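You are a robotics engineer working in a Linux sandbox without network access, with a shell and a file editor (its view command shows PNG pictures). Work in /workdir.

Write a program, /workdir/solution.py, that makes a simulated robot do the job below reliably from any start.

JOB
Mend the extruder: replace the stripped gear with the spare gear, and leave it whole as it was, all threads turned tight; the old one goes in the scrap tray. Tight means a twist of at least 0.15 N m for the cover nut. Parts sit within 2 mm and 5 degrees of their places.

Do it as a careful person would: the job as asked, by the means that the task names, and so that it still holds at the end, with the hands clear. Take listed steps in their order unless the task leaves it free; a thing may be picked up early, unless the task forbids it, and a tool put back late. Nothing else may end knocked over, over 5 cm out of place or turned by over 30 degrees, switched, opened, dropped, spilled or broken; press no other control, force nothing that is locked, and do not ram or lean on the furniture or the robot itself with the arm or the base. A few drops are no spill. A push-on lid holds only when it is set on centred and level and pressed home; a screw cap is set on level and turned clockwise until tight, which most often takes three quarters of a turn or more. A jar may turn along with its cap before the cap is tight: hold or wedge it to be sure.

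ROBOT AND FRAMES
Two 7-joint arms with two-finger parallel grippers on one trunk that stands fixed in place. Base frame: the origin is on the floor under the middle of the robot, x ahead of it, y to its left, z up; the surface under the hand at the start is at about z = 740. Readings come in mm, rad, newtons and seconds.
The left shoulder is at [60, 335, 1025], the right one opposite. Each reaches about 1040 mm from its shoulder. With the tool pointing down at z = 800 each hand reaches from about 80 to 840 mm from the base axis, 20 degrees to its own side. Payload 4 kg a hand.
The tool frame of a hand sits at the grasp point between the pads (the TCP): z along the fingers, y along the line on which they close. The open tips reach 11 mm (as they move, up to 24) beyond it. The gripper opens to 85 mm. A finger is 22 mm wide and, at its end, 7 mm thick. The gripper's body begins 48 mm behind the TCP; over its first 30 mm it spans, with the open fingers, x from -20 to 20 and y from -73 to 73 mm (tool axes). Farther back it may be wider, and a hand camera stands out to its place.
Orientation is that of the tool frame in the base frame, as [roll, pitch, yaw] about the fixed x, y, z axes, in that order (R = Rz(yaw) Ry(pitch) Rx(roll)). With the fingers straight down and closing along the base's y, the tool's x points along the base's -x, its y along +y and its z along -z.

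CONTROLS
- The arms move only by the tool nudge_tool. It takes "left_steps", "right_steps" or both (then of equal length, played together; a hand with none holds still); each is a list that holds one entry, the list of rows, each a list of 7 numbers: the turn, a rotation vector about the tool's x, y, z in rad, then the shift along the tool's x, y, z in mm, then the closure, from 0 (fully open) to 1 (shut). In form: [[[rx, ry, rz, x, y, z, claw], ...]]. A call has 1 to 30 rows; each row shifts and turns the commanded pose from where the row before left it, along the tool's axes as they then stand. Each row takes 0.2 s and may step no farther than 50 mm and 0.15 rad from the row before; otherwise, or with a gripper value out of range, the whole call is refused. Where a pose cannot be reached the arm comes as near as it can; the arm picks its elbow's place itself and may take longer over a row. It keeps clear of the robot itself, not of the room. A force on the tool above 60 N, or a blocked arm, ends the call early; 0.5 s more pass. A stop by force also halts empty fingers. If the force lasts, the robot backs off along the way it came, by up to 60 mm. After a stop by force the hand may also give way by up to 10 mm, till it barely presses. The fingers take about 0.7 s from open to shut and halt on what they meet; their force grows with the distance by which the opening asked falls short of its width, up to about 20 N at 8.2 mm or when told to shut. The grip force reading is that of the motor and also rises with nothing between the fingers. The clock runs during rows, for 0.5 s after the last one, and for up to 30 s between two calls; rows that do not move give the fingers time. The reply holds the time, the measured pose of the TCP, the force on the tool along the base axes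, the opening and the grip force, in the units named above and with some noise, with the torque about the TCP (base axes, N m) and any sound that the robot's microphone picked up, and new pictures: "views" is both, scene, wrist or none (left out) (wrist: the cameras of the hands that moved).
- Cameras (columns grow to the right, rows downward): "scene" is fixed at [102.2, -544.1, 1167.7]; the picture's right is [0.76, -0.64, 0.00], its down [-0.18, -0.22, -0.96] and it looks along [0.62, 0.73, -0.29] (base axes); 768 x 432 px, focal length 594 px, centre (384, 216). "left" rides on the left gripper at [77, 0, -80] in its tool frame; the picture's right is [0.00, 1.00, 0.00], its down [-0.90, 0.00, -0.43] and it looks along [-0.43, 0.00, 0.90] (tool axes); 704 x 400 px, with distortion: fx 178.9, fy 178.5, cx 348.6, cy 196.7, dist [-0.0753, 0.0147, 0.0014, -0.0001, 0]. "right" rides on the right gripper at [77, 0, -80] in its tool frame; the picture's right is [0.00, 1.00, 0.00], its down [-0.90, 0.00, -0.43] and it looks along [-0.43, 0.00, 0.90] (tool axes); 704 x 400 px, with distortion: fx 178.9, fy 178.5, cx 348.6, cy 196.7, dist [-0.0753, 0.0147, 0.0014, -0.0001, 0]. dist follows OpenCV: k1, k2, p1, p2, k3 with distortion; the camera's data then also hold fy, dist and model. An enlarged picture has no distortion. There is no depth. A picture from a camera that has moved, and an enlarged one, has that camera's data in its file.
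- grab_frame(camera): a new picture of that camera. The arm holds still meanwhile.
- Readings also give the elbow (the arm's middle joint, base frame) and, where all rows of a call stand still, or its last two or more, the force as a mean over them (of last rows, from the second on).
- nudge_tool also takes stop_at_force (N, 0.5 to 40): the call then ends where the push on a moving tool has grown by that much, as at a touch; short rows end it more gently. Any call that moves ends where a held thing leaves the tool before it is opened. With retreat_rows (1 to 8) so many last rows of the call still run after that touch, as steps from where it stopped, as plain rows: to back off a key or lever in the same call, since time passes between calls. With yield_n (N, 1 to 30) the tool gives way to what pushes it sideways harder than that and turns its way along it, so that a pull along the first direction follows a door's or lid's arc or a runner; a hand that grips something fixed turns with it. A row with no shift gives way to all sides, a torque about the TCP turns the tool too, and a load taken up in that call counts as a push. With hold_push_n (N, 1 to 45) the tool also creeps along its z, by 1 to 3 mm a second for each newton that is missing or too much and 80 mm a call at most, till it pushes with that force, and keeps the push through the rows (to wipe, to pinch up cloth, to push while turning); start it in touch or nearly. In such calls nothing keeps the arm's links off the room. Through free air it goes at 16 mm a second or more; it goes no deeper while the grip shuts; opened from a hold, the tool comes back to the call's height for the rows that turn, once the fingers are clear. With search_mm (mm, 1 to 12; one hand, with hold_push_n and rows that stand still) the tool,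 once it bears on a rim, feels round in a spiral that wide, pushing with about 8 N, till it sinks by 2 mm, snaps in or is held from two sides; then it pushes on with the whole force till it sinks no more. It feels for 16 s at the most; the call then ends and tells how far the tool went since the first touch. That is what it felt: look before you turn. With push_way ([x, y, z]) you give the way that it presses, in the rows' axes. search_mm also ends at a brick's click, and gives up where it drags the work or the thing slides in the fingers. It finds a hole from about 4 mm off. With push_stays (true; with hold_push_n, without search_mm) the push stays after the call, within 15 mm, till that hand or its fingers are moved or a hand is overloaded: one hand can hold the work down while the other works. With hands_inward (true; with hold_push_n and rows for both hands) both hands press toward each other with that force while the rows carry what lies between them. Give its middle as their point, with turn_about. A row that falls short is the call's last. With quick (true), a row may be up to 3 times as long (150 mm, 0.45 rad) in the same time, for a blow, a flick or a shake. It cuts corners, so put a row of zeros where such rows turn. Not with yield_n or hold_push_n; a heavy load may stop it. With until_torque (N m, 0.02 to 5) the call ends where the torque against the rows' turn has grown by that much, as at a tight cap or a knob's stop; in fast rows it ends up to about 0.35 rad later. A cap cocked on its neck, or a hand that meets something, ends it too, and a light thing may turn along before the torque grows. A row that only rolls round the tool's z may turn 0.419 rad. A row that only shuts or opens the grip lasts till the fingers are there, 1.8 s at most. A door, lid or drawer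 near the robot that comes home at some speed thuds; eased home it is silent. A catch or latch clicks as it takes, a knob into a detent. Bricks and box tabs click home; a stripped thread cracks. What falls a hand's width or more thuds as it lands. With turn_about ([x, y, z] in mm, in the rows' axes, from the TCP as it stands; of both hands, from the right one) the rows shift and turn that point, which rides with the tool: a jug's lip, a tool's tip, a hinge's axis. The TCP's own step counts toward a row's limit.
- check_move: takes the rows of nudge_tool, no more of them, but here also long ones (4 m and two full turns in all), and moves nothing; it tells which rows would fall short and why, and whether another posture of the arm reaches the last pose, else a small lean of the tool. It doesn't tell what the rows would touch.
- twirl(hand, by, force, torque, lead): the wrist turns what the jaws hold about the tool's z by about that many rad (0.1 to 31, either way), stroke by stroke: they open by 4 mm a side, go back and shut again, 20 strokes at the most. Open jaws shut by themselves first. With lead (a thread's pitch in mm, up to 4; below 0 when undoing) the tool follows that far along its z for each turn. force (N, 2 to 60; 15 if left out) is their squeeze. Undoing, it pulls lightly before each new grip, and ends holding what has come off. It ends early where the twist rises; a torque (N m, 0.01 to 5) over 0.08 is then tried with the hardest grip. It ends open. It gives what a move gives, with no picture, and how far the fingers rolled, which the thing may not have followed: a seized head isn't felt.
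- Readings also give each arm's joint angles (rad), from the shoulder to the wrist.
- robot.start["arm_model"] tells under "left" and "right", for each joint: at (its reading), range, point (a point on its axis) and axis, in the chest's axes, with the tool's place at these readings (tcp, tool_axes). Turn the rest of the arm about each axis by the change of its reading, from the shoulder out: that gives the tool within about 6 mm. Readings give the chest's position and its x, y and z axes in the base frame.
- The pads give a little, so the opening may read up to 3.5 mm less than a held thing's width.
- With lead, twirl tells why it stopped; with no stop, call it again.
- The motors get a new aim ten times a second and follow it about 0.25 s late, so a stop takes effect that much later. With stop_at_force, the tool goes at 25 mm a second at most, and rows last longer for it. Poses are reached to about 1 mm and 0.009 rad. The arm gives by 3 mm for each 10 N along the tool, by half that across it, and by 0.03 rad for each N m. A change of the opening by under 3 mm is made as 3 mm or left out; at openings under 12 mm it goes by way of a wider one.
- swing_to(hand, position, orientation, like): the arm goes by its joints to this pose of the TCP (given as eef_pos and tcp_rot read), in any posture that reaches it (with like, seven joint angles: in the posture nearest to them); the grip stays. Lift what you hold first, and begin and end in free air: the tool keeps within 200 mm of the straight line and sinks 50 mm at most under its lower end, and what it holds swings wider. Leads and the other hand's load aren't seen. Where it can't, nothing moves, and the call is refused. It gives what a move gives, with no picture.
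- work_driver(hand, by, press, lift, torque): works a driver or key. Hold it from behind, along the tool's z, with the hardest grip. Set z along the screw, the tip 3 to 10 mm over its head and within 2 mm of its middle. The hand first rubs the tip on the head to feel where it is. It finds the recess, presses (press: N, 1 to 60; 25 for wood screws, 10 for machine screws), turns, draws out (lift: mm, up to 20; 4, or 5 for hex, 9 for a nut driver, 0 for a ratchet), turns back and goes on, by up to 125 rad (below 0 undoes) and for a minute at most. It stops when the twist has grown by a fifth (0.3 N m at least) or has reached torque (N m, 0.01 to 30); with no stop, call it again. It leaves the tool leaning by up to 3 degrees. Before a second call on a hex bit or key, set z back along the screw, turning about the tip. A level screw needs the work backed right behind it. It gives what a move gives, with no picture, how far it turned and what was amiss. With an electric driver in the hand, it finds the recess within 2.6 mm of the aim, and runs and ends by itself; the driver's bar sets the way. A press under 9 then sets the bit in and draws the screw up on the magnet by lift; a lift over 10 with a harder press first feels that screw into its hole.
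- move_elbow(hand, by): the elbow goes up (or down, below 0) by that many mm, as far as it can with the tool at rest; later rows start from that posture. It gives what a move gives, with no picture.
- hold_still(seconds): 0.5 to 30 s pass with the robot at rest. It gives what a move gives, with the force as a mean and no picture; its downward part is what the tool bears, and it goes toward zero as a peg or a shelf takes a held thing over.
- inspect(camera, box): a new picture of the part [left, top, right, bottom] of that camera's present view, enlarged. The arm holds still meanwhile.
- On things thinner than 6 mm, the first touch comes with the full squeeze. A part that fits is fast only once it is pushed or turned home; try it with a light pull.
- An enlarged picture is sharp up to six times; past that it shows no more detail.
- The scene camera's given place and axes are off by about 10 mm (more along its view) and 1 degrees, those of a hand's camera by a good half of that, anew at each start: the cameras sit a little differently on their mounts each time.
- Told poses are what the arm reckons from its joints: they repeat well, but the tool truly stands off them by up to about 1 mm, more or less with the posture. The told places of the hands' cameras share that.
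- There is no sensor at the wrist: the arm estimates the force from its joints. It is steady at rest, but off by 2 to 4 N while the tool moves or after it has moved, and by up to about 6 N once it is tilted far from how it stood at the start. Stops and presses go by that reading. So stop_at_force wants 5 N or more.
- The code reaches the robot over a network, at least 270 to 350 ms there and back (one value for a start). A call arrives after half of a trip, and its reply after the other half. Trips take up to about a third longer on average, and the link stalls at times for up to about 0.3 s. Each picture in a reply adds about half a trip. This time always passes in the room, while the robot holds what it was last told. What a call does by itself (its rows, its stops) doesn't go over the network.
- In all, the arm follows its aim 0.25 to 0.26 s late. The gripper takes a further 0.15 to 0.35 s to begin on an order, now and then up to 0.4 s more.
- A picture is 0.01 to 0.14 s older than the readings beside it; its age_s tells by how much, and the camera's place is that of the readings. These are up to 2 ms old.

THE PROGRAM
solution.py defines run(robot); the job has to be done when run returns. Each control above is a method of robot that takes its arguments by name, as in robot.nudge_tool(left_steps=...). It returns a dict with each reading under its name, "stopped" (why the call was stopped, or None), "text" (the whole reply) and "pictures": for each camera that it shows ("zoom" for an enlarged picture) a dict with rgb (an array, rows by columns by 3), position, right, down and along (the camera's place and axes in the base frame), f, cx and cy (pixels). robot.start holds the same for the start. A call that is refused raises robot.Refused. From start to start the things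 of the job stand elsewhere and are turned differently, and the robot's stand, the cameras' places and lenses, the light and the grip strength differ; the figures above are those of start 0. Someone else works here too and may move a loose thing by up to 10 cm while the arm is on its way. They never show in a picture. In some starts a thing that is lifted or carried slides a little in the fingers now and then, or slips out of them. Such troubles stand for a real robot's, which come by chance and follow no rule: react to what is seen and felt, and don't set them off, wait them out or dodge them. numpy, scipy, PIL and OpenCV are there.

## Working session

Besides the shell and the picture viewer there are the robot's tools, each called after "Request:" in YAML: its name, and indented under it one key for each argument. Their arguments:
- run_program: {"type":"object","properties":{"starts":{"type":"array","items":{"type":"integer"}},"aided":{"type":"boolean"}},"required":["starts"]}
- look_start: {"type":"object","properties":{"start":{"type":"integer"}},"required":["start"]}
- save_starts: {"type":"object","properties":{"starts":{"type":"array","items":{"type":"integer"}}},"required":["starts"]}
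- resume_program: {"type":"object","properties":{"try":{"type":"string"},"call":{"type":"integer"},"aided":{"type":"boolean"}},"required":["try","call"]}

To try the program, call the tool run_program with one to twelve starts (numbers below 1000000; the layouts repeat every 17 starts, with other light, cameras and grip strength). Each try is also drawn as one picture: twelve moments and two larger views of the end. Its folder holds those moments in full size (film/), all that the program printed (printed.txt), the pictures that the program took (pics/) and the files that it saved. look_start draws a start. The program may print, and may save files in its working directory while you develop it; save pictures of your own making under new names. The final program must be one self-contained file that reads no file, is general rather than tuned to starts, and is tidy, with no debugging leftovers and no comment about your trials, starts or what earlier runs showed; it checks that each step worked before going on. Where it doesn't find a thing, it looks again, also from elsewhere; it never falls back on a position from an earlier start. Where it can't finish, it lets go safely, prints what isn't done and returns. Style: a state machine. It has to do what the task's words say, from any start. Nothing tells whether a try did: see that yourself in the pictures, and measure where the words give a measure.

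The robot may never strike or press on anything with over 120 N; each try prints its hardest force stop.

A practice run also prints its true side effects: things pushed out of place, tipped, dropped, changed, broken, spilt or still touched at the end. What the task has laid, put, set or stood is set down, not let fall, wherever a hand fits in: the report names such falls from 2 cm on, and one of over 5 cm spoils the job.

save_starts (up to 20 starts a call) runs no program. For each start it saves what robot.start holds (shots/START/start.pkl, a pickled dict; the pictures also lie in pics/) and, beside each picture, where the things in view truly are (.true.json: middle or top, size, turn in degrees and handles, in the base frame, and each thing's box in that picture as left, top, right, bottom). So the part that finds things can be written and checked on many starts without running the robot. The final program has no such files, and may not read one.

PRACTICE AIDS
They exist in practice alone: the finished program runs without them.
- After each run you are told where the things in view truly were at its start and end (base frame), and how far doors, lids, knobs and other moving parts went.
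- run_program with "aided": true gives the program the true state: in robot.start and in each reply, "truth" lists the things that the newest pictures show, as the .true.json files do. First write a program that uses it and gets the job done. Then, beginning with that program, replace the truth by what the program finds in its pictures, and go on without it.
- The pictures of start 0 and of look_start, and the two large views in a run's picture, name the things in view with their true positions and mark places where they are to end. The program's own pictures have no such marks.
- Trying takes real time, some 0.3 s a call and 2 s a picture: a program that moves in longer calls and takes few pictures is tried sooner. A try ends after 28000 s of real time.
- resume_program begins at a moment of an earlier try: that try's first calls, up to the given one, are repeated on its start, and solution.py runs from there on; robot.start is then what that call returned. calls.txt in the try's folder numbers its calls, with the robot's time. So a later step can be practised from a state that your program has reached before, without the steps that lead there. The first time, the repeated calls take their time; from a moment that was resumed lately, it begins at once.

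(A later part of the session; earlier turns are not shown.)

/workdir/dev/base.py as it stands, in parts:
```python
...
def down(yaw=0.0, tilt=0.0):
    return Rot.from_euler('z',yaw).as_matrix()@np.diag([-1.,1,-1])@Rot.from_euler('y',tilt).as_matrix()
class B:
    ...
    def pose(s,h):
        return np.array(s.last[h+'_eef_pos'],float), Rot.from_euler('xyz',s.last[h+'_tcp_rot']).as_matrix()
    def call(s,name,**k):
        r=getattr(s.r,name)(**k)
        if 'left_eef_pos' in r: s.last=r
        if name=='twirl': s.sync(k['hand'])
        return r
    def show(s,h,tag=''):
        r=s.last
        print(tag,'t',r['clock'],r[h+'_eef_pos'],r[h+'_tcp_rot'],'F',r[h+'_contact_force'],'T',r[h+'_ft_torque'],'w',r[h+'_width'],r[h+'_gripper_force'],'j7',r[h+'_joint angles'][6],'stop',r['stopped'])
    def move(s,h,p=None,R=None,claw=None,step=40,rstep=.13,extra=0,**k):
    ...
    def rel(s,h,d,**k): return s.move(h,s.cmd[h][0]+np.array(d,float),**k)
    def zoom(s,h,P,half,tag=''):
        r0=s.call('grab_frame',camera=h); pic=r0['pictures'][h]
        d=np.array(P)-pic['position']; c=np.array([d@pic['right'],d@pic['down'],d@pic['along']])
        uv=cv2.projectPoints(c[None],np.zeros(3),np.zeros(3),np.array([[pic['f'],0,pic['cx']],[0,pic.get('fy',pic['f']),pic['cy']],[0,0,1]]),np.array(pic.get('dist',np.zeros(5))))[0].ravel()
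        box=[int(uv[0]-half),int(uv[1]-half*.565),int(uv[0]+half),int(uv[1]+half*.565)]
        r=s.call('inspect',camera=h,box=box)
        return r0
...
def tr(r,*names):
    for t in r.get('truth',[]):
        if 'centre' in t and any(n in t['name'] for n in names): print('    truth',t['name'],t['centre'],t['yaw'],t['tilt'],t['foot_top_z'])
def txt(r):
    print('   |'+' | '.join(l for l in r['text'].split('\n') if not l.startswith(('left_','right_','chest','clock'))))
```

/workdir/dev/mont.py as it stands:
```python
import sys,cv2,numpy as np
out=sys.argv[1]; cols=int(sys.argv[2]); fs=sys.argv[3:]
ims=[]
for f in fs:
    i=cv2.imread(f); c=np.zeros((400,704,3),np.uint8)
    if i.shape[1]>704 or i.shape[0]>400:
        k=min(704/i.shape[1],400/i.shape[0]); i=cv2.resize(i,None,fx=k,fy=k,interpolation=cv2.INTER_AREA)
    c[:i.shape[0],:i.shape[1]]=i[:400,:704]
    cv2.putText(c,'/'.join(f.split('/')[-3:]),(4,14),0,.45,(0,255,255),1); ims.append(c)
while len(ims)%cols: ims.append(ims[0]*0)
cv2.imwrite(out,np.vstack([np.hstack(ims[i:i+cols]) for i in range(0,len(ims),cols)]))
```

View /workdir/dev/m.png

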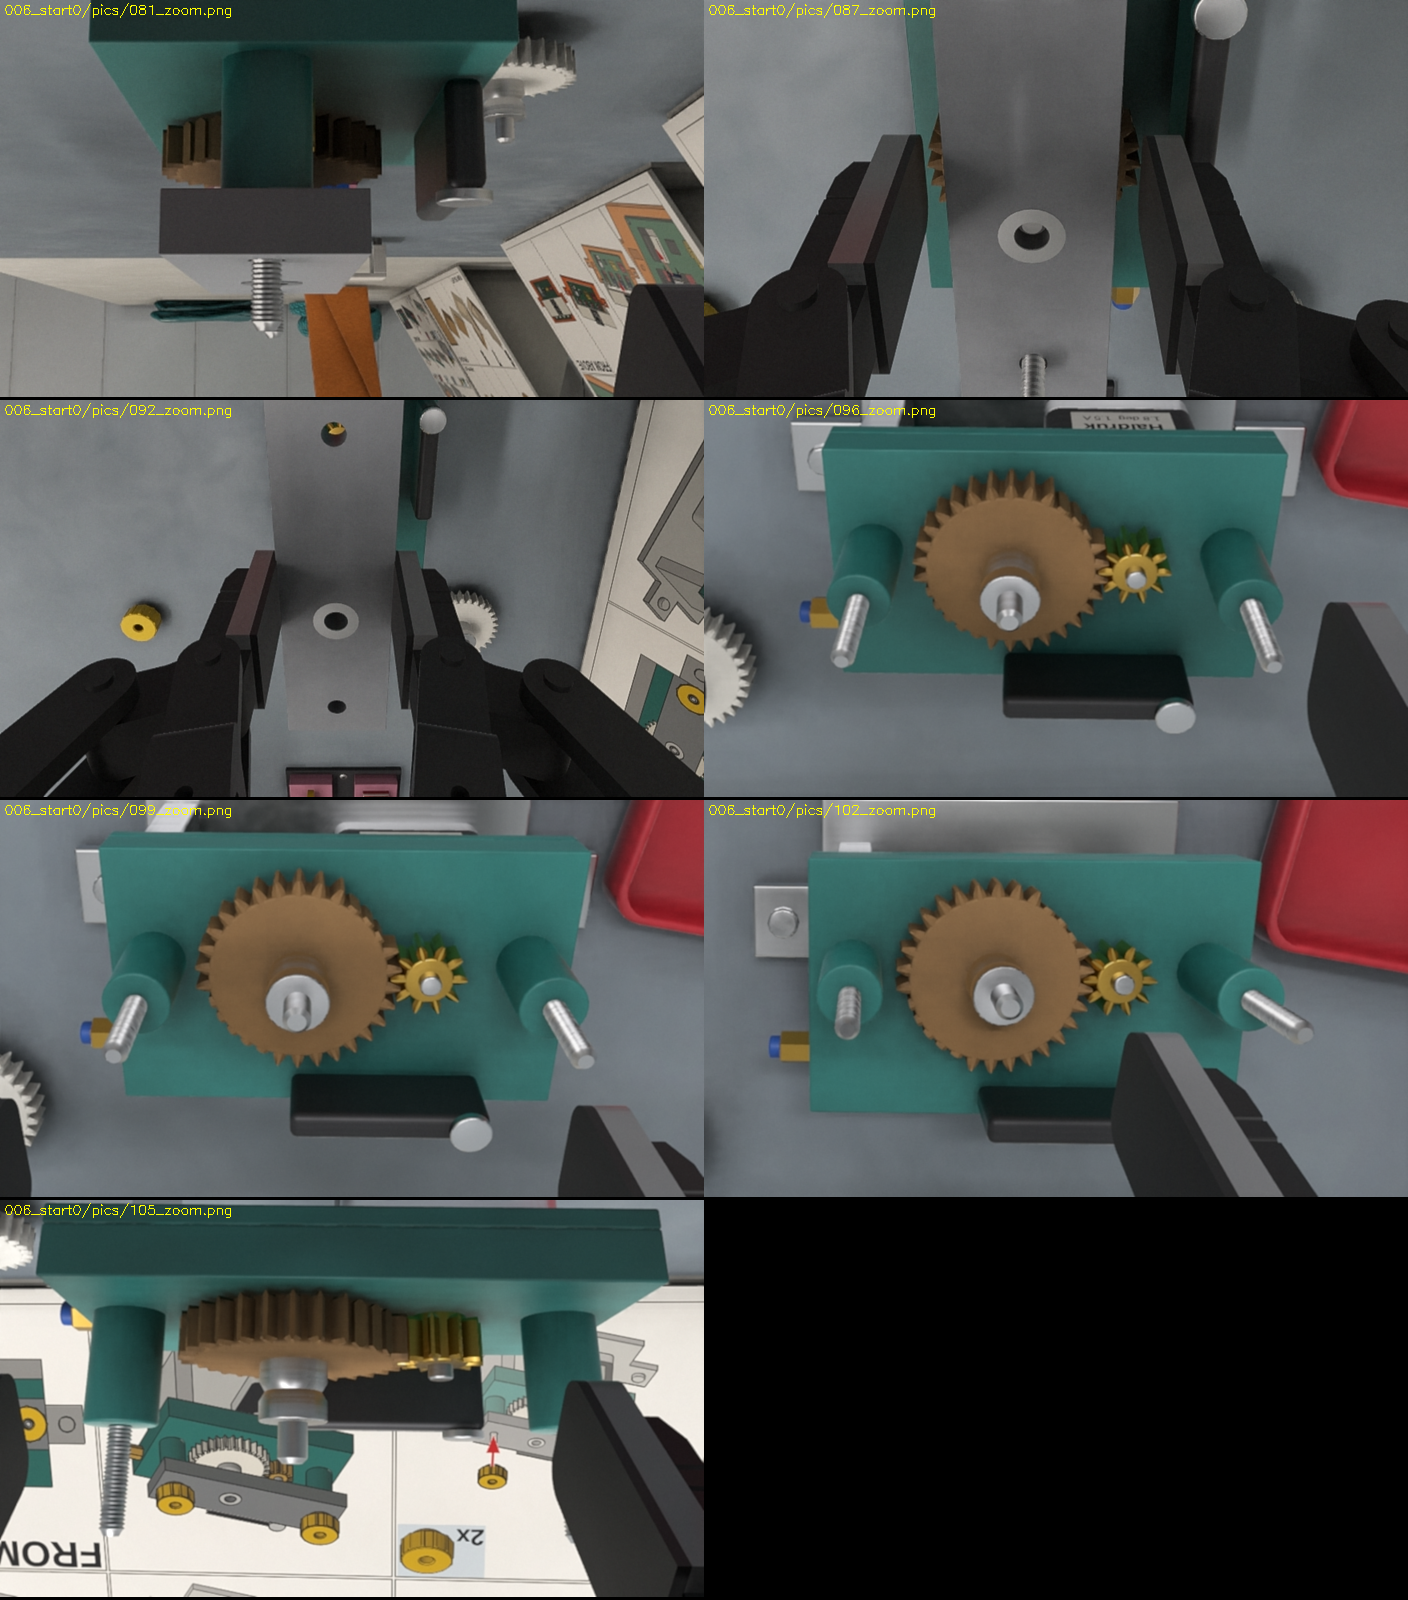

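```bash
cd /workdir; cat dev/base.py > solution.py; cat >> solution.py <<'E'
def run(robot):
    b=B(robot)
    c=np.array([631,23,825.]); g=np.array([631,13.5,808.]); sp=np.array([706,-97,759.])
    h='left'
    b.move(h,[631,23,865],down(-1.57),claw=.52)
    r=b.move(h,[631,23,840],step=4,stop_at_force=6); b.show(h)
    b.move(h,claw=1.); b.show(h)
    b.zoom(h,c,130)
    b.rel(h,[0,0,40],step=8); b.show(h)
    tr(b.zoom(h,b.pose(h)[0]-[0,0,20],130),'cover')
    b.move(h,[450,23,880]); b.show(h); txt(b.last)
    b.move(h,[450,23,780]); b.show(h); txt(b.last)
    tr(b.zoom(h,b.pose(h)[0]-[0,0,20],130),'cover')
    r=b.move(h,[450,23,755],step=3,stop_at_force=6); b.show(h,'down')
    b.move(h,claw=.45); b.rel(h,[0,0,80])
    tr(b.zoom(h,[450,23,750],130),'cover')
    b.move(h,[550,13,880]); b.move(h,g+[0,0,70],claw=.7)
    b.zoom(h,g,80)
    r=b.move(h,g+[0,0,22],step=4,stop_at_force=6); b.show(h,'gear')
    b.move(h,claw=1.); b.show(h)
    b.zoom(h,g,80)
    b.rel(h,[0,0,15],step=3,stop_at_force=10); b.show(h)
    b.rel(h,[0,0,45]); b.show(h)
    tr(b.zoom(h,b.pose(h)[0]-[0,0,20],80),'stripped')
    b.move(h,[594,160,890]); b.move(h,[594,160,800]); b.show(h)
    r=b.move(h,[594,160,770],step=3,stop_at_force=6); b.show(h,'tray')
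    b.move(h,claw=.6); b.rel(h,[0,0,60])
    tr(b.zoom(h,[594,160,750],80),'stripped','tray')
    b.move(h,[500,250,950])
    h='right'
    b.move(h,[590,13,900],down(),claw=0); b.zoom(h,g,70)
    b.move(h,[631,13,880],down()); b.zoom(h,g,80)
    b.move(h,sp+[-20,0,120],down(),claw=.65)
    b.move(h,sp+[0,0,60]); b.show(h); tr(b.zoom(h,sp,70),'spare')
    r=b.move(h,sp+[0,0,22],step=4,stop_at_force=6); b.show(h,'spare')
    b.move(h,claw=1.); b.show(h)
    tr(b.zoom(h,sp,70),'spare')
    b.rel(h,[0,0,130]); b.show(h)
    tr(b.zoom(h,b.pose(h)[0]-[0,0,20],80),'spare')
    b.move(h,g+[0,0,80]); b.show(h)
    b.move(h,g+[0,0,36],step=10); b.show(h)
    tr(b.zoom(h,b.pose(h)[0]-[0,0,20],80),'spare')
    r=b.move(h,g+[0,0,15],step=2,stop_at_force=6); b.show(h,'insert')
    tr(b.zoom(h,b.pose(h)[0]-[0,0,20],80),'spare')
    r=b.move(h,extra=4,hold_push_n=8,search_mm=3); b.show(h,'search'); txt(r)
    tr(b.zoom(h,b.pose(h)[0]-[0,0,20],80),'spare')
    for i in range(4):
        r=b.move(h,R=b.cmd[h][1]@Rot.from_euler('z',-.06).as_matrix(),rstep=.015,hold_push_n=6); b.show(h,'turn'); txt(r)
        tr(b.call('grab_frame',camera=h),'spare')
    tr(b.zoom(h,b.pose(h)[0]-[0,0,20],80),'spare')
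E
```

```text
(no output)
```

Request:
resume_program:
  try: "005_start0"
  call: 61
  aided: true

```text
start 0: the program ran to its end; ended at 560 s after 74 calls; force stops 0; side effects: ex gear is still touched; picture: runs/007_start0/film.png
truly, at the start (base frame, mm): spare gear middle [706.0, -97.0, 759.0], turned -147.0 degrees; extruder cover middle [631.0, 23.0, 825.0], turned -90.0 degrees; cover nut middle [631.0, 68.0, 837.0], turned -90.0 degrees; cover nut middle [631.0, -22.0, 837.0], turned -90.0 degrees; stripped gear middle [631.0, 13.0, 808.0], turned -84.0 degrees; scrap tray top [594.0, 160.0, 744.0], turned -10.0 degrees; yellow fuse middle [605.0, -274.0, 756.0], turned -90.0 degrees; blue motor driver middle [657.0, -274.0, 759.0], turned -90.0 degrees; wireless module middle [605.0, -364.0, 754.0], turned -90.0 degrees; gold motor driver middle [657.0, -319.0, 759.0], turned -90.0 degrees; scrap tray middle [594.0, 160.0, 749.0], turned 170.0 degrees; blue motor driver middle [657.0, -364.0, 759.0], turned -90.0 degrees
truly, at the end (base frame, mm): spare gear middle [631.0, 13.0, 808.0], turned -142.0 degrees; extruder cover middle [450.0, 23.0, 745.0], turned -90.0 degrees; cover nut middle [500.0, 99.0, 747.0], turned 78.0 degrees; cover nut middle [500.0, -99.0, 747.0], turned -103.0 degrees; stripped gear middle [594.0, 160.0, 763.0], turned -84.0 degrees; scrap tray top [594.0, 160.0, 744.0], turned -10.0 degrees; scrap tray middle [594.0, 160.0, 749.0], turned 170.0 degrees; extruder leaflet middle [888.0, -8.0, 873.0], turned -87.0 degrees; blue motor driver middle [657.0, -274.0, 759.0], turned -90.0 degrees; yellow fuse middle [605.0, -274.0, 756.0], turned -90.0 degrees; gold motor driver middle [657.0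, -319.0, 759.0], turned -90.0 degrees; red fuse middle [605.0, -319.0, 756.0], turned -90.0 degrees; blue motor driver middle [657.0, -364.0, 759.0], turned -90.0 degrees; wireless module middle [605.0, -364.0, 754.0], turned -90.0 degrees; blue motor driver middle [657.0, -409.0, 759.0], turned -90.0 degrees
.7, -1.3] T [-0.08, 0.07, 0.16] w 13.6 19.5 j7 2.66 stop None
    truth spare gear [705.0, -97.0, 888.0] -147.0 0 [869.0, 907.0]
 t 537.0 [630.8, 13.1, 887.9] [3.141, 0.0, 3.141] F [-0.1, 0.5, -0.8] T [-0.04, 0.1, 0.01] w 13.6 19.7 j7 2.405 stop None
 t 539.6 [630.3, 13.3, 844.7] [-3.14, 0.0, -3.14] F [-0.7, -1.0, -0.6] T [0.04, -0.01, 0.05] w 13.6 19.2 j7 2.384 stop None
    truth spare gear [629.0, 14.0, 822.0] -147.0 0 [803.0, 841.0]
insert t 542.8 [631.5, 13.2, 839.1] [-3.14, 0.002, -3.14] F [0.2, -0.4, 1.0] T [-0.05, -0.06, 0.21] w 13.6 19.7 j7 2.384 stop stopped in row 7 (right hand): the force on the tool changed by as much as was asked; the commanded pose now lies on the row's line, as far along as the tool got
    truth spare gear [630.0, 13.0, 816.0] -147.0 0 [797.0, 835.0]
search t 548.7 [631.2, 12.9, 831.3] [3.14, 0.016, -3.117] F [0.5, 0.5, 0.6] T [-0.12, 0.1, 0.03] w 13.6 19.7 j7 2.393 stop stopped in row 5 (right hand): it sank and bears again, or is held from two sides; the commanded pose is now the measured one
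   |right joints allow a turn about the tool's z of: [5.934, -0.698] | the right tool went since the first touch: [-0.2, -0.3, -7.9] | stopped in row 5 (right hand): it sank and bears again, or is held from two sides; the commanded pose is now the measured one
    truth spare gear [630.0, 13.0, 808.0] -145.0 1 [789.0, 828.0]
turn t 551.2 [632.0, 13.2, 831.2] [3.138, 0.016, -3.063] F [-1.9, -1.2, 5.5] T [-0.12, 0.32, -0.07] w 13.6 20.1 j7 2.445 stop None
   |right joints allow a turn about the tool's z of: [5.934, -0.698]
    truth spare gear [631.0, 13.0, 808.0] -142.0 1 [789.0, 827.0]
turn t 553.5 [632.0, 13.0, 831.2] [-3.141, 0.014, -3.009] F [-2.2, -1.7, 5.2] T [-0.16, 0.23, -0.04] w 13.9 19.8 j7 2.498 stop None
   |right joints allow a turn about the tool's z of: [5.934, -0.698]
    truth spare gear [631.0, 13.0, 808.0] -142.0 0 [789.0, 827.0]
turn t 555.5 [632.1, 13.1, 831.2] [3.141, 0.014, -2.948] F [-1.9, -2.6, 5.5] T [-0.05, 0.41, -0.05] w 13.9 19.3 j7 2.555 stop None
   |right joints allow a turn about the tool's z of: [6.109, -0.524]
    truth spare gear [631.0, 13.0, 808.0] -142.0 0 [789.0, 827.0]
turn t 557.9 [632.2, 13.1, 831.3] [-3.14, 0.019, -2.885] F [1.0, -1.0, 5.3] T [-0.09, 0.28, 0.02] w 13.9 20.3 j7 2.609 stop None
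   |right joints allow a turn about the tool's z of: [6.109, -0.524]
    truth spare gear [631.0, 13.0, 808.0] -142.0 0 [789.0, 827.0]
    truth spare gear [631.0, 13.0, 808.0] -142.0 0 [789.0, 827.0]
```

```bash
cd /workdir; cut -c1-200 runs/007_start0/printed.txt | head -32; python3 dev/mont.py dev/m.png 3 runs/007_start0/pics/*zoom.png
```

```text
 t 474.4 [630.7, 22.1, 839.7] [3.138, 0.002, 1.573] F [0.9, -1.1, 1.8] T [0.19, 0.19, 0.0] w 41.1 0.0 j7 -1.534 stop None
 t 475.9 [630.7, 22.2, 839.5] [3.138, 0.002, 1.573] F [1.0, -1.1, 2.0] T [0.18, 0.2, 0.0] w 32.0 19.2 j7 -1.534 stop None
 t 478.8 [631.1, 22.8, 879.8] [3.138, 0.002, 1.574] F [1.2, -1.7, 0.1] T [0.5, 0.12, 0.04] w 32.0 19.8 j7 -1.56 stop None
    truth extruder cover [631.0, 24.0, 865.0] -90.0 0 [860.0, 870.0]
    truth cover nut [500.0, 99.0, 747.0] 78.0 0 [740.0, 754.0]
    truth cover nut [500.0, -99.0, 747.0] -103.0 0 [740.0, 754.0]
 t 481.6 [449.4, 21.5, 879.4] [3.135, 0.0, 1.572] F [0.2, -2.3, -0.1] T [0.52, -0.08, -0.01] w 32.0 19.6 j7 -1.318 stop None
   |left joints allow a turn about the tool's z of: [6.109, -1.745]
 t 483.1 [450.6, 22.2, 779.5] [3.136, 0.002, 1.574] F [1.4, 0.1, 0.5] T [-0.04, 0.11, 0.05] w 32.0 19.3 j7 -1.264 stop None
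   |left joints allow a turn about the tool's z of: [6.109, -1.745]
    truth extruder cover [450.0, 24.0, 765.0] -90.0 0 [760.0, 770.0]
    truth cover nut [500.0, 99.0, 747.0] 78.0 0 [740.0, 754.0]
    truth cover nut [500.0, -99.0, 747.0] -103.0 0 [740.0, 754.0]
down t 486.5 [450.3, 22.2, 763.4] [3.138, 0.0, 1.573] F [0.6, -1.0, 1.7] T [0.3, -0.15, 0.06] w 32.0 20.1 j7 -1.258 stop stopped in row 7 (left hand): the force on the tool changed by as much as was a
    truth extruder cover [450.0, 23.0, 745.0] -90.0 0 [740.0, 750.0]
    truth cover nut [500.0, 99.0, 747.0] 78.0 0 [740.0, 754.0]
    truth cover nut [500.0, -99.0, 747.0] -103.0 0 [740.0, 754.0]
gear t 497.4 [631.0, 13.8, 830.6] [3.138, 0.0, 1.573] F [0.2, -0.6, 2.5] T [0.14, -0.03, 0.08] w 25.2 0.0 j7 -1.559 stop None
 t 499.1 [630.7, 13.5, 831.1] [3.138, 0.0, 1.573] F [0.2, -0.6, 3.1] T [0.12, 0.04, 0.02] w 13.9 19.8 j7 -1.559 stop None
 t 501.9 [631.1, 13.4, 845.4] [3.136, 0.002, 1.573] F [-0.6, 0.1, 0.8] T [0.11, -0.17, -0.08] w 13.9 20.2 j7 -1.564 stop None
 t 503.1 [630.9, 13.7, 889.5] [3.138, 0.0, 1.573] F [0.2, -0.9, 1.0] T [0.23, 0.06, -0.05] w 13.9 19.5 j7 -1.6 stop None
    truth stripped gear [631.0, 14.0, 867.0] -84.0 0 [848.0, 886.0]
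 t 507.1 [593.8, 159.8, 798.9] [3.138, 0.0, 1.573] F [1.7, -0.9, 1.8] T [0.13, 0.14, -0.03] w 13.9 19.5 j7 -1.073 stop None
tray t 509.4 [593.9, 159.4, 786.2] [3.138, 0.0, 1.573] F [0.9, -0.6, 2.9] T [0.19, 0.09, 0.05] w 13.9 19.5 j7 -1.07 stop stopped in row 7 (left hand): the force on the tool changed by as much as was a
    truth stripped gear [594.0, 160.0, 763.0] -84.0 0 [744.0, 782.0]
    truth scrap tray [594.0, 160.0, 749.0] 170.0 0 [740.0, 758.0]
 t 525.6 [706.3, -96.7, 819.9] [-3.14, 0.0, -3.14] F [0.0, 0.6, -0.9] T [-0.13, 0.1, 0.04] w 29.6 0.0 j7 2.606 stop None
    truth spare gear [706.0, -97.0, 759.0] -147.0 0 [740.0, 778.0]
spare t 529.4 [706.6, -96.6, 781.5] [-3.14, 0.0, -3.14] F [-0.3, -0.1, 0.2] T [-0.1, 0.14, 0.01] w 29.6 0.0 j7 2.592 stop None
 t 531.6 [705.9, -97.1, 782.2] [3.141, 0.002, -3.14] F [-0.3, 0.6, 1.8] T [-0.07, 0.07, -0.04] w 13.6 19.6 j7 2.592 stop None
    truth spare gear [705.0, -97.0, 759.0] -147.0 0 [740.0, 778.0]
 t 534.2 [705.5, -97.3, 910.5] [-3.14, -0.002, 3.141] F [0.0, 0.7, -1.3] T [-0.08, 0.07, 0.16] w 13.6 19.5 j7 2.66 stop None
```

View /workdir/dev/m.png

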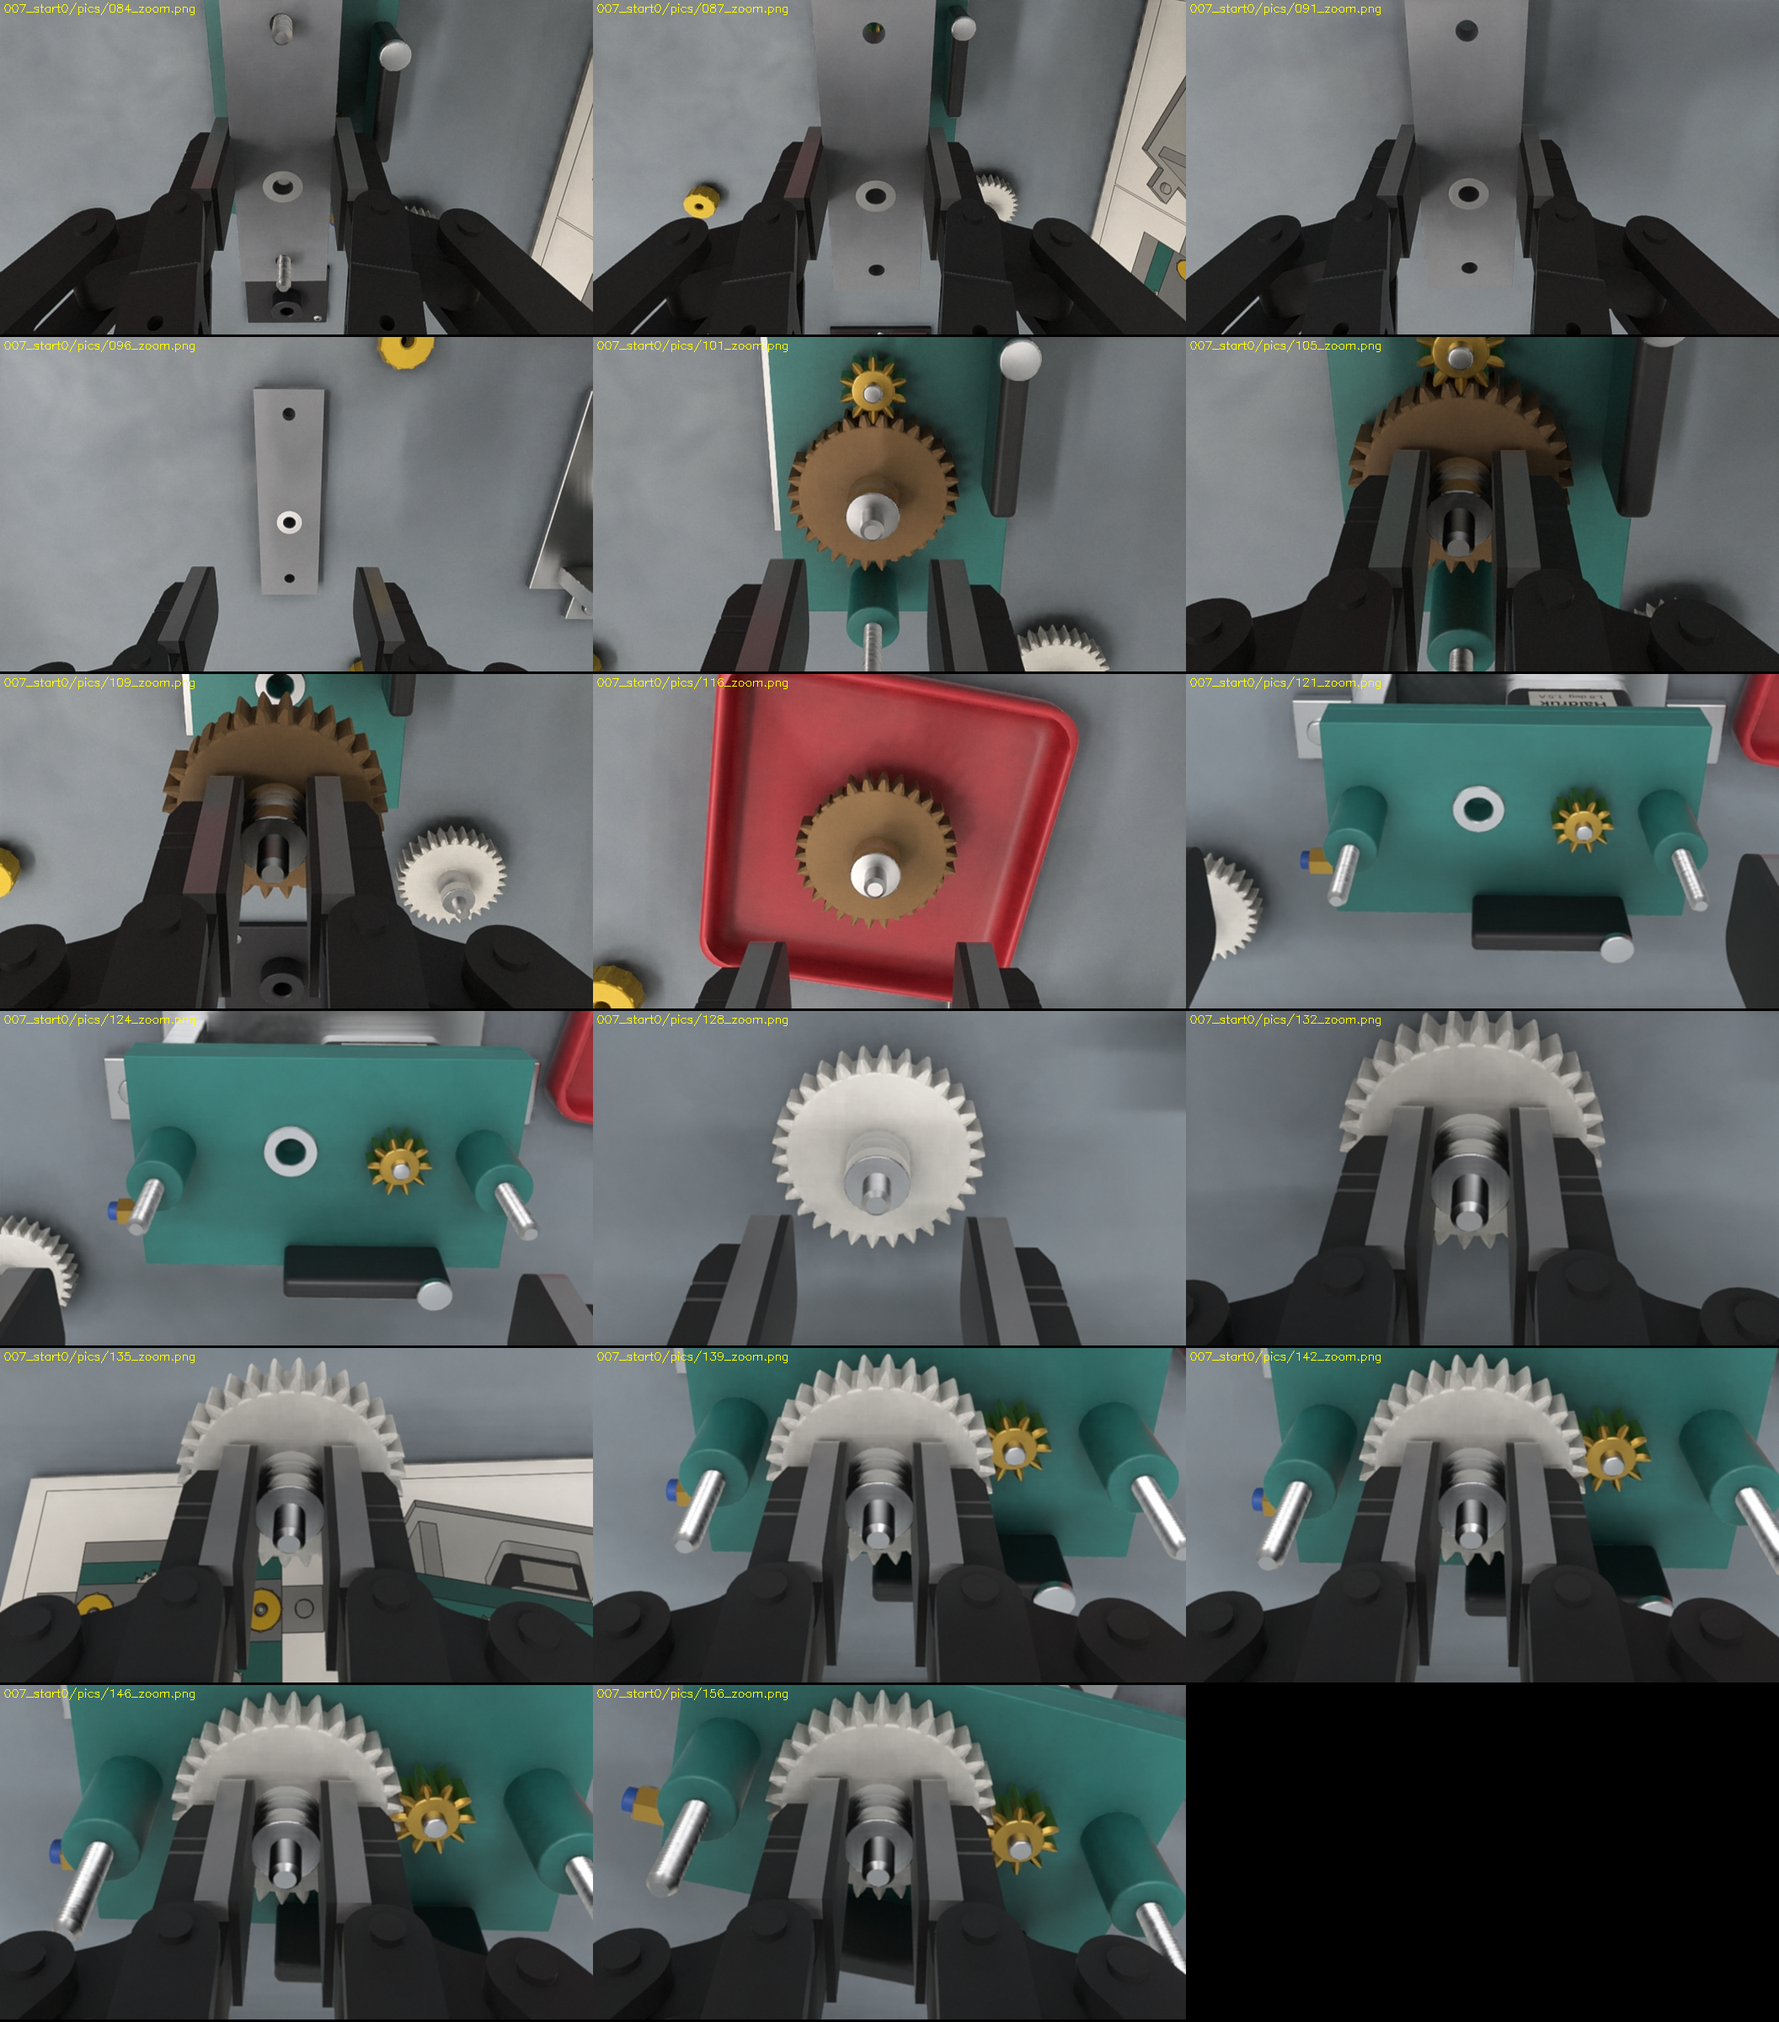

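```bash
cd /workdir; tail -18 runs/007_start0/calls.txt | head -8; cat dev/base.py > solution.py; cat >> solution.py <<'E'
def run(robot):
    b=B(robot)
    c=np.array([631,23.5,825.]); g=np.array([631,13.5,808.]); sp=np.array([706,-97,759.])
    h='right'; b.claw[h]=1.
    R0=b.cmd[h][1]
    b.rel(h,[0,0,14],step=3); b.show(h)
    b.move(h,R=down(.023+.125)); tr(b.call('grab_frame',camera=h),'spare')
    r=b.rel(h,[0,0,-18],step=2,stop_at_force=6); b.show(h,'insert')
    tr(b.call('grab_frame',camera=h),'spare')
    r=b.move(h,extra=4,hold_push_n=8,search_mm=2); b.show(h,'search'); txt(r)
    tr(b.call('grab_frame',camera=h),'spare')
    for i in range(3):
        r=b.move(h,R=b.cmd[h][1]@Rot.from_euler('z',.04).as_matrix(),rstep=.01,hold_push_n=6); b.show(h,'turn'); 
        tr(b.call('grab_frame',camera=h),'spare')
    b.move(h,claw=.7); b.rel(h,[0,0,60]); 
    tr(b.zoom(h,g,80),'spare')
    b.move(h,[500,-200,950])
    h='left'
    b.move(h,[450,23,850],down(-1.57),claw=.45)
    b.move(h,[450,23,780]);
    r=b.move(h,[450,23,755],step=3,stop_at_force=6); b.show(h,'down')
    b.rel(h,[0,0,2.5]); b.move(h,claw=1.); b.show(h)
    b.move(h,[450,23,880]); b.move(h,[631,23.5,880]); b.show(h)
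    tr(b.zoom(h,b.pose(h)[0]-[0,0,20],130),'cover')
    r=b.move(h,[632,24,840],step=2,stop_at_force=6); b.show(h,'cover')
    tr(b.zoom(h,b.pose(h)[0]-[0,0,20],130),'cover')
    r=b.move(h,extra=4,hold_push_n=8,search_mm=3); b.show(h,'search'); txt(r)
    tr(b.zoom(h,b.pose(h)[0]-[0,0,20],130),'cover')
    b.move(h,claw=.5); b.rel(h,[0,0,50]); tr(b.call('grab_frame',camera=h),'cover')
    b.move(h,[450,250,950])
    h='right'
    b.move(h,[500,-99.5,830],down(),claw=.55)
    b.move(h,[500,-99.5,766],step=20); b.move(h,claw=1.); b.show(h)
    b.move(h,[500,-99.5,885]); b.move(h,[631,-21.5,885]); b.show(h)
    tr(b.zoom(h,b.pose(h)[0]-[0,0,20],59),'nut')
    r=b.move(h,[631,-21.5,855],step=2,stop_at_force=6); b.show(h,'nut')
    tr(b.zoom(h,b.pose(h)[0]-[0,0,20],59),'nut')
    r=b.move(h,extra=4,hold_push_n=6); b.show(h,'push'); txt(r)
    tr(b.call('grab_frame',camera=h),'nut')
    for i in range(5):
        r=b.call('twirl',hand=h,by=31,lead=1.0,torque=.25); b.show(h,'twirl'); txt(r)
        tr(b.call('grab_frame',camera=h),'nut')
        if r['stopped']: break
    tr(b.zoom(h,b.pose(h)[0]-[0,0,20],59),'nut')
E
```

```text
118 539.9 s grab_frame
119 540.4 s inspect
120 542.8 s nudge_tool
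121 543.1 s grab_frame
122 543.6 s inspect
123 548.7 s nudge_tool
124 549.0 s grab_frame
125 549.5 s inspect
```

Request:
resume_program:
  try: "007_start0"
  call: 123
  aided: true

```text
start 0: the program ran to its end; ended at 878 s after 59 calls; force stops 0; side effects: none; picture: runs/008_start0/film.png
truly, at the start (base frame, mm): spare gear middle [706.0, -97.0, 759.0], turned -147.0 degrees; extruder cover middle [631.0, 23.0, 825.0], turned -90.0 degrees; cover nut middle [631.0, 68.0, 837.0], turned -90.0 degrees; cover nut middle [631.0, -22.0, 837.0], turned -90.0 degrees; stripped gear middle [631.0, 13.0, 808.0], turned -84.0 degrees; scrap tray top [594.0, 160.0, 744.0], turned -10.0 degrees; yellow fuse middle [605.0, -274.0, 756.0], turned -90.0 degrees; blue motor driver middle [657.0, -274.0, 759.0], turned -90.0 degrees; wireless module middle [605.0, -364.0, 754.0], turned -90.0 degrees; gold motor driver middle [657.0, -319.0, 759.0], turned -90.0 degrees; scrap tray middle [594.0, 160.0, 749.0], turned 170.0 degrees; blue motor driver middle [657.0, -364.0, 759.0], turned -90.0 degrees
truly, at the end (base frame, mm): spare gear middle [631.0, 13.0, 808.0], turned -132.0 degrees; extruder cover middle [632.0, 24.0, 825.0], turned -90.0 degrees; cover nut middle [500.0, 99.0, 747.0], turned 78.0 degrees; cover nut middle [631.0, -22.0, 837.0], turned -136.0 degrees; stripped gear middle [594.0, 160.0, 763.0], turned -84.0 degrees; scrap tray top [594.0, 160.0, 744.0], turned -10.0 degrees; scrap tray middle [594.0, 160.0, 749.0], turned 170.0 degrees; extruder leaflet middle [888.0, -8.0, 873.0], turned -87.0 degrees; blue motor driver middle [657.0, -274.0, 759.0], turned -90.0 degrees; yellow fuse middle [605.0, -274.0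, 756.0], turned -90.0 degrees; gold motor driver middle [657.0, -319.0, 759.0], turned -90.0 degrees; red fuse middle [605.0, -319.0, 756.0], turned -90.0 degrees; blue motor driver middle [657.0, -364.0, 759.0], turned -90.0 degrees; wireless module middle [605.0, -364.0, 754.0], turned -90.0 degrees; blue motor driver middle [657.0, -409.0, 759.0], turned -90.0 degrees
4] F [-0.9, 0.0, 3.7] T [-0.06, 0.01, -0.01] w 21.8 20.1 j7 2.187 stop None
 t 625.3 [630.2, -20.7, 880.0] [-3.14, 0.0, -3.14] F [0.4, -0.7, -2.1] T [0.01, 0.1, 0.13] w 21.8 19.4 j7 2.414 stop None
    truth cover nut [500.0, 99.0, 747.0] 78.0 0 [740.0, 754.0]
    truth cover nut [631.0, -21.0, 866.0] -103.0 0 [859.0, 873.0]
nut t 630.1 [630.5, -21.6, 856.3] [-3.14, 0.002, -3.14] F [0.8, -1.3, -0.8] T [0.06, 0.21, 0.18] w 21.8 19.4 j7 2.403 stop stopped in row 15 (right hand): the force on the tool changed by as much as was asked; the commanded pose now lies on the row's line, as far along as the tool got
    truth cover nut [500.0, 99.0, 747.0] 78.0 0 [740.0, 754.0]
    truth cover nut [631.0, -22.0, 842.0] -103.0 0 [835.0, 849.0]
push t 632.9 [630.5, -21.6, 856.3] [-3.14, 0.002, -3.142] F [-3.0, -4.3, 6.1] T [0.08, 0.29, 0.18] w 21.8 19.5 j7 2.403 stop None
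   |right joints allow a turn about the tool's z of: [6.109, -0.698]
    truth cover nut [500.0, 99.0, 747.0] 78.0 0 [740.0, 754.0]
    truth cover nut [631.0, -21.0, 842.0] -103.0 0 [835.0, 849.0]
twirl t 698.6 [631.5, -21.5, 854.9] [-3.138, 0.0, -2.267] F [0.2, 0.9, -2.0] T [-0.15, 0.09, 0.1] w 32.3 0.1 j7 -2.546 stop None
   |fingers rolled: 17.977 | strokes: 6
    truth cover nut [500.0, 99.0, 747.0] 78.0 0 [740.0, 754.0]
    truth cover nut [631.0, -22.0, 839.0] -53.0 0 [832.0, 846.0]
twirl t 770.5 [631.3, -21.9, 854.3] [-3.134, 0.002, -2.625] F [0.2, 1.0, -2.4] T [-0.32, 0.12, 0.09] w 32.3 0.0 j7 -2.882 stop None
   |fingers rolled: 16.057 | strokes: 6
    truth cover nut [500.0, 99.0, 747.0] 78.0 0 [740.0, 754.0]
    truth cover nut [631.0, -22.0, 837.0] 107.0 0 [830.0, 844.0]
twirl t 832.5 [630.7, -22.4, 854.2] [-3.138, 0.005, -2.447] F [0.2, 0.2, -0.5] T [0.0, 0.12, 0.0] w 32.3 0.1 j7 -2.712 stop None
   |fingers rolled: 9.25 | strokes: 5
    truth cover nut [500.0, 99.0, 747.0] 78.0 0 [740.0, 754.0]
    truth cover nut [631.0, -22.0, 837.0] -127.0 0 [830.0, 844.0]
twirl t 876.4 [631.1, -21.7, 854.1] [3.14, -0.007, -0.37] F [0.0, 0.0, -1.2] T [-0.05, 0.08, 0.16] w 32.3 0.1 j7 -0.827 stop the twist at the wrist rose to the torque asked for
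   |fingers rolled: 3.875 | strokes: 4 | stopped: the twist at the wrist rose to the torque asked for
    truth cover nut [500.0, 99.0, 747.0] 78.0 0 [740.0, 754.0]
    truth cover nut [631.0, -22.0, 837.0] -136.0 0 [830.0, 844.0]
    truth cover nut [500.0, 99.0, 747.0] 78.0 0 [740.0, 754.0]
    truth cover nut [631.0, -22.0, 837.0] -136.0 0 [830.0, 844.0]
```

```bash
cd /workdir; cut -c1-330 runs/008_start0/printed.txt | head -32; python3 dev/mont.py dev/m.png 3 runs/008_start0/pics/*zoom.png
```

```text
 t 550.5 [631.2, 13.0, 845.4] [3.138, 0.017, -3.117] F [-0.7, -0.3, -1.6] T [-0.12, -0.06, 0.04] w 13.6 20.2 j7 2.398 stop None
    truth spare gear [630.0, 13.0, 822.0] -138.0 0 [803.0, 841.0]
insert t 554.2 [630.7, 13.2, 839.5] [3.14, 0.004, -2.991] F [0.6, -0.7, 1.4] T [-0.04, 0.25, 0.08] w 13.6 20.2 j7 2.522 stop stopped in row 6 (right hand): the force on the tool changed by as much as was asked; the commanded pose now lies on the row's line, as far along as the tool got
    truth spare gear [630.0, 13.0, 816.0] -138.0 0 [797.0, 836.0]
search t 569.0 [631.7, 13.6, 831.2] [-3.135, 0.012, -2.99] F [0.5, -0.9, -1.2] T [0.11, 0.16, 0.07] w 13.9 19.9 j7 2.515 stop stopped in row 5 (right hand): it sank and bears again, or is held from two sides; the commanded pose is now the measured one
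   |right joints allow a turn about the tool's z of: [5.934, -0.698] | the right tool went since the first touch: [0.9, 0.2, -8.4] | stopped in row 5 (right hand): it sank and bears again, or is held from two sides; the commanded pose is now the measured one
    truth spare gear [631.0, 13.0, 808.0] -133.0 1 [789.0, 827.0]
turn t 571.0 [631.8, 13.5, 831.2] [-3.135, 0.012, -3.034] F [-1.8, -2.5, 6.3] T [-0.08, 0.22, 0.24] w 13.9 20.3 j7 2.477 stop None
    truth spare gear [631.0, 13.0, 808.0] -134.0 1 [789.0, 827.0]
turn t 573.4 [632.0, 13.4, 831.2] [-3.136, 0.014, -3.072] F [-1.8, -2.7, 6.8] T [-0.04, 0.32, 0.19] w 13.9 19.9 j7 2.44 stop None
    truth spare gear [631.0, 13.0, 808.0] -134.0 1 [789.0, 827.0]
turn t 575.5 [632.2, 13.3, 831.3] [-3.138, 0.014, -3.114] F [-1.4, -2.2, 5.7] T [0.0, 0.23, 0.21] w 13.9 19.5 j7 2.402 stop None
    truth spare gear [631.0, 13.0, 808.0] -134.0 1 [789.0, 827.0]
    truth spare gear [631.0, 13.0, 808.0] -134.0 0 [789.0, 827.0]
down t 588.7 [450.1, 23.3, 761.4] [3.141, 0.0, 1.571] F [0.6, -0.2, 1.0] T [0.02, 0.0, 0.07] w 46.9 0.2 j7 -1.251 stop stopped in row 9 (left hand): the force on the tool changed by as much as was asked; the commanded pose now lies on the row's line, as far along as the tool got
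 t 591.2 [450.3, 23.2, 763.4] [3.14, 0.0, 1.571] F [1.2, 0.2, 0.3] T [-0.09, 0.02, -0.01] w 32.0 19.5 j7 -1.253 stop None
 t 595.4 [631.0, 22.8, 880.5] [3.14, -0.002, 1.571] F [0.7, -1.0, 1.2] T [0.21, 0.1, 0.06] w 32.0 19.5 j7 -1.562 stop None
    truth extruder cover [631.0, 23.0, 862.0] -90.0 0 [857.0, 867.0]
    truth cover nut [500.0, 99.0, 747.0] 78.0 0 [740.0, 754.0]
    truth cover nut [500.0, -99.0, 747.0] -103.0 0 [740.0, 754.0]
cover t 601.3 [630.9, 22.7, 843.2] [3.14, -0.002, 1.571] F [-0.9, 0.5, 6.0] T [0.17, -0.07, 0.0] w 32.0 19.8 j7 -1.538 stop None
    truth extruder cover [631.0, 23.0, 825.0] -90.0 0 [820.0, 830.0]
    truth cover nut [500.0, 99.0, 747.0] 78.0 0 [740.0, 754.0]
    truth cover nut [500.0, -99.0, 747.0] -103.0 0 [740.0, 754.0]
search t 609.1 [630.0, 23.2, 843.2] [3.124, 0.002, 1.576] F [1.8, -0.1, 2.2] T [-0.02, 0.03, 0.03] w 32.0 19.7 j7 -1.527 stop stopped in row 5 (left hand): it sank and bears again, or is held from two sides; the commanded pose is now the measured one
   |left joints allow a turn about the tool's z of: [4.712, -1.396] | the left tool went since the first touch: [-1.0, 0.4, -0.2] | stopped in row 5 (left hand): it sank and bears again, or is held from two sides; the commanded pose is now the measured one
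    truth extruder cover [630.0, 23.0, 825.0] -90.0 1 [820.0, 830.0]
    truth cover nut [500.0, 99.0, 747.0] 78.0 0 [740.0, 754.0]
    truth cover nut [500.0, -99.0, 747.0] -103.0 0 [740.0, 754.0]
    truth extruder cover [630.0, 23.0, 825.0] -90.0 0 [820.0, 830.0]
    truth cover nut [500.0, 99.0, 747.0] 78.0 0 [740.0, 754.0]
    truth cover nut [500.0, -99.0, 747.0] -103.0 0 [740.0, 754.0]
```

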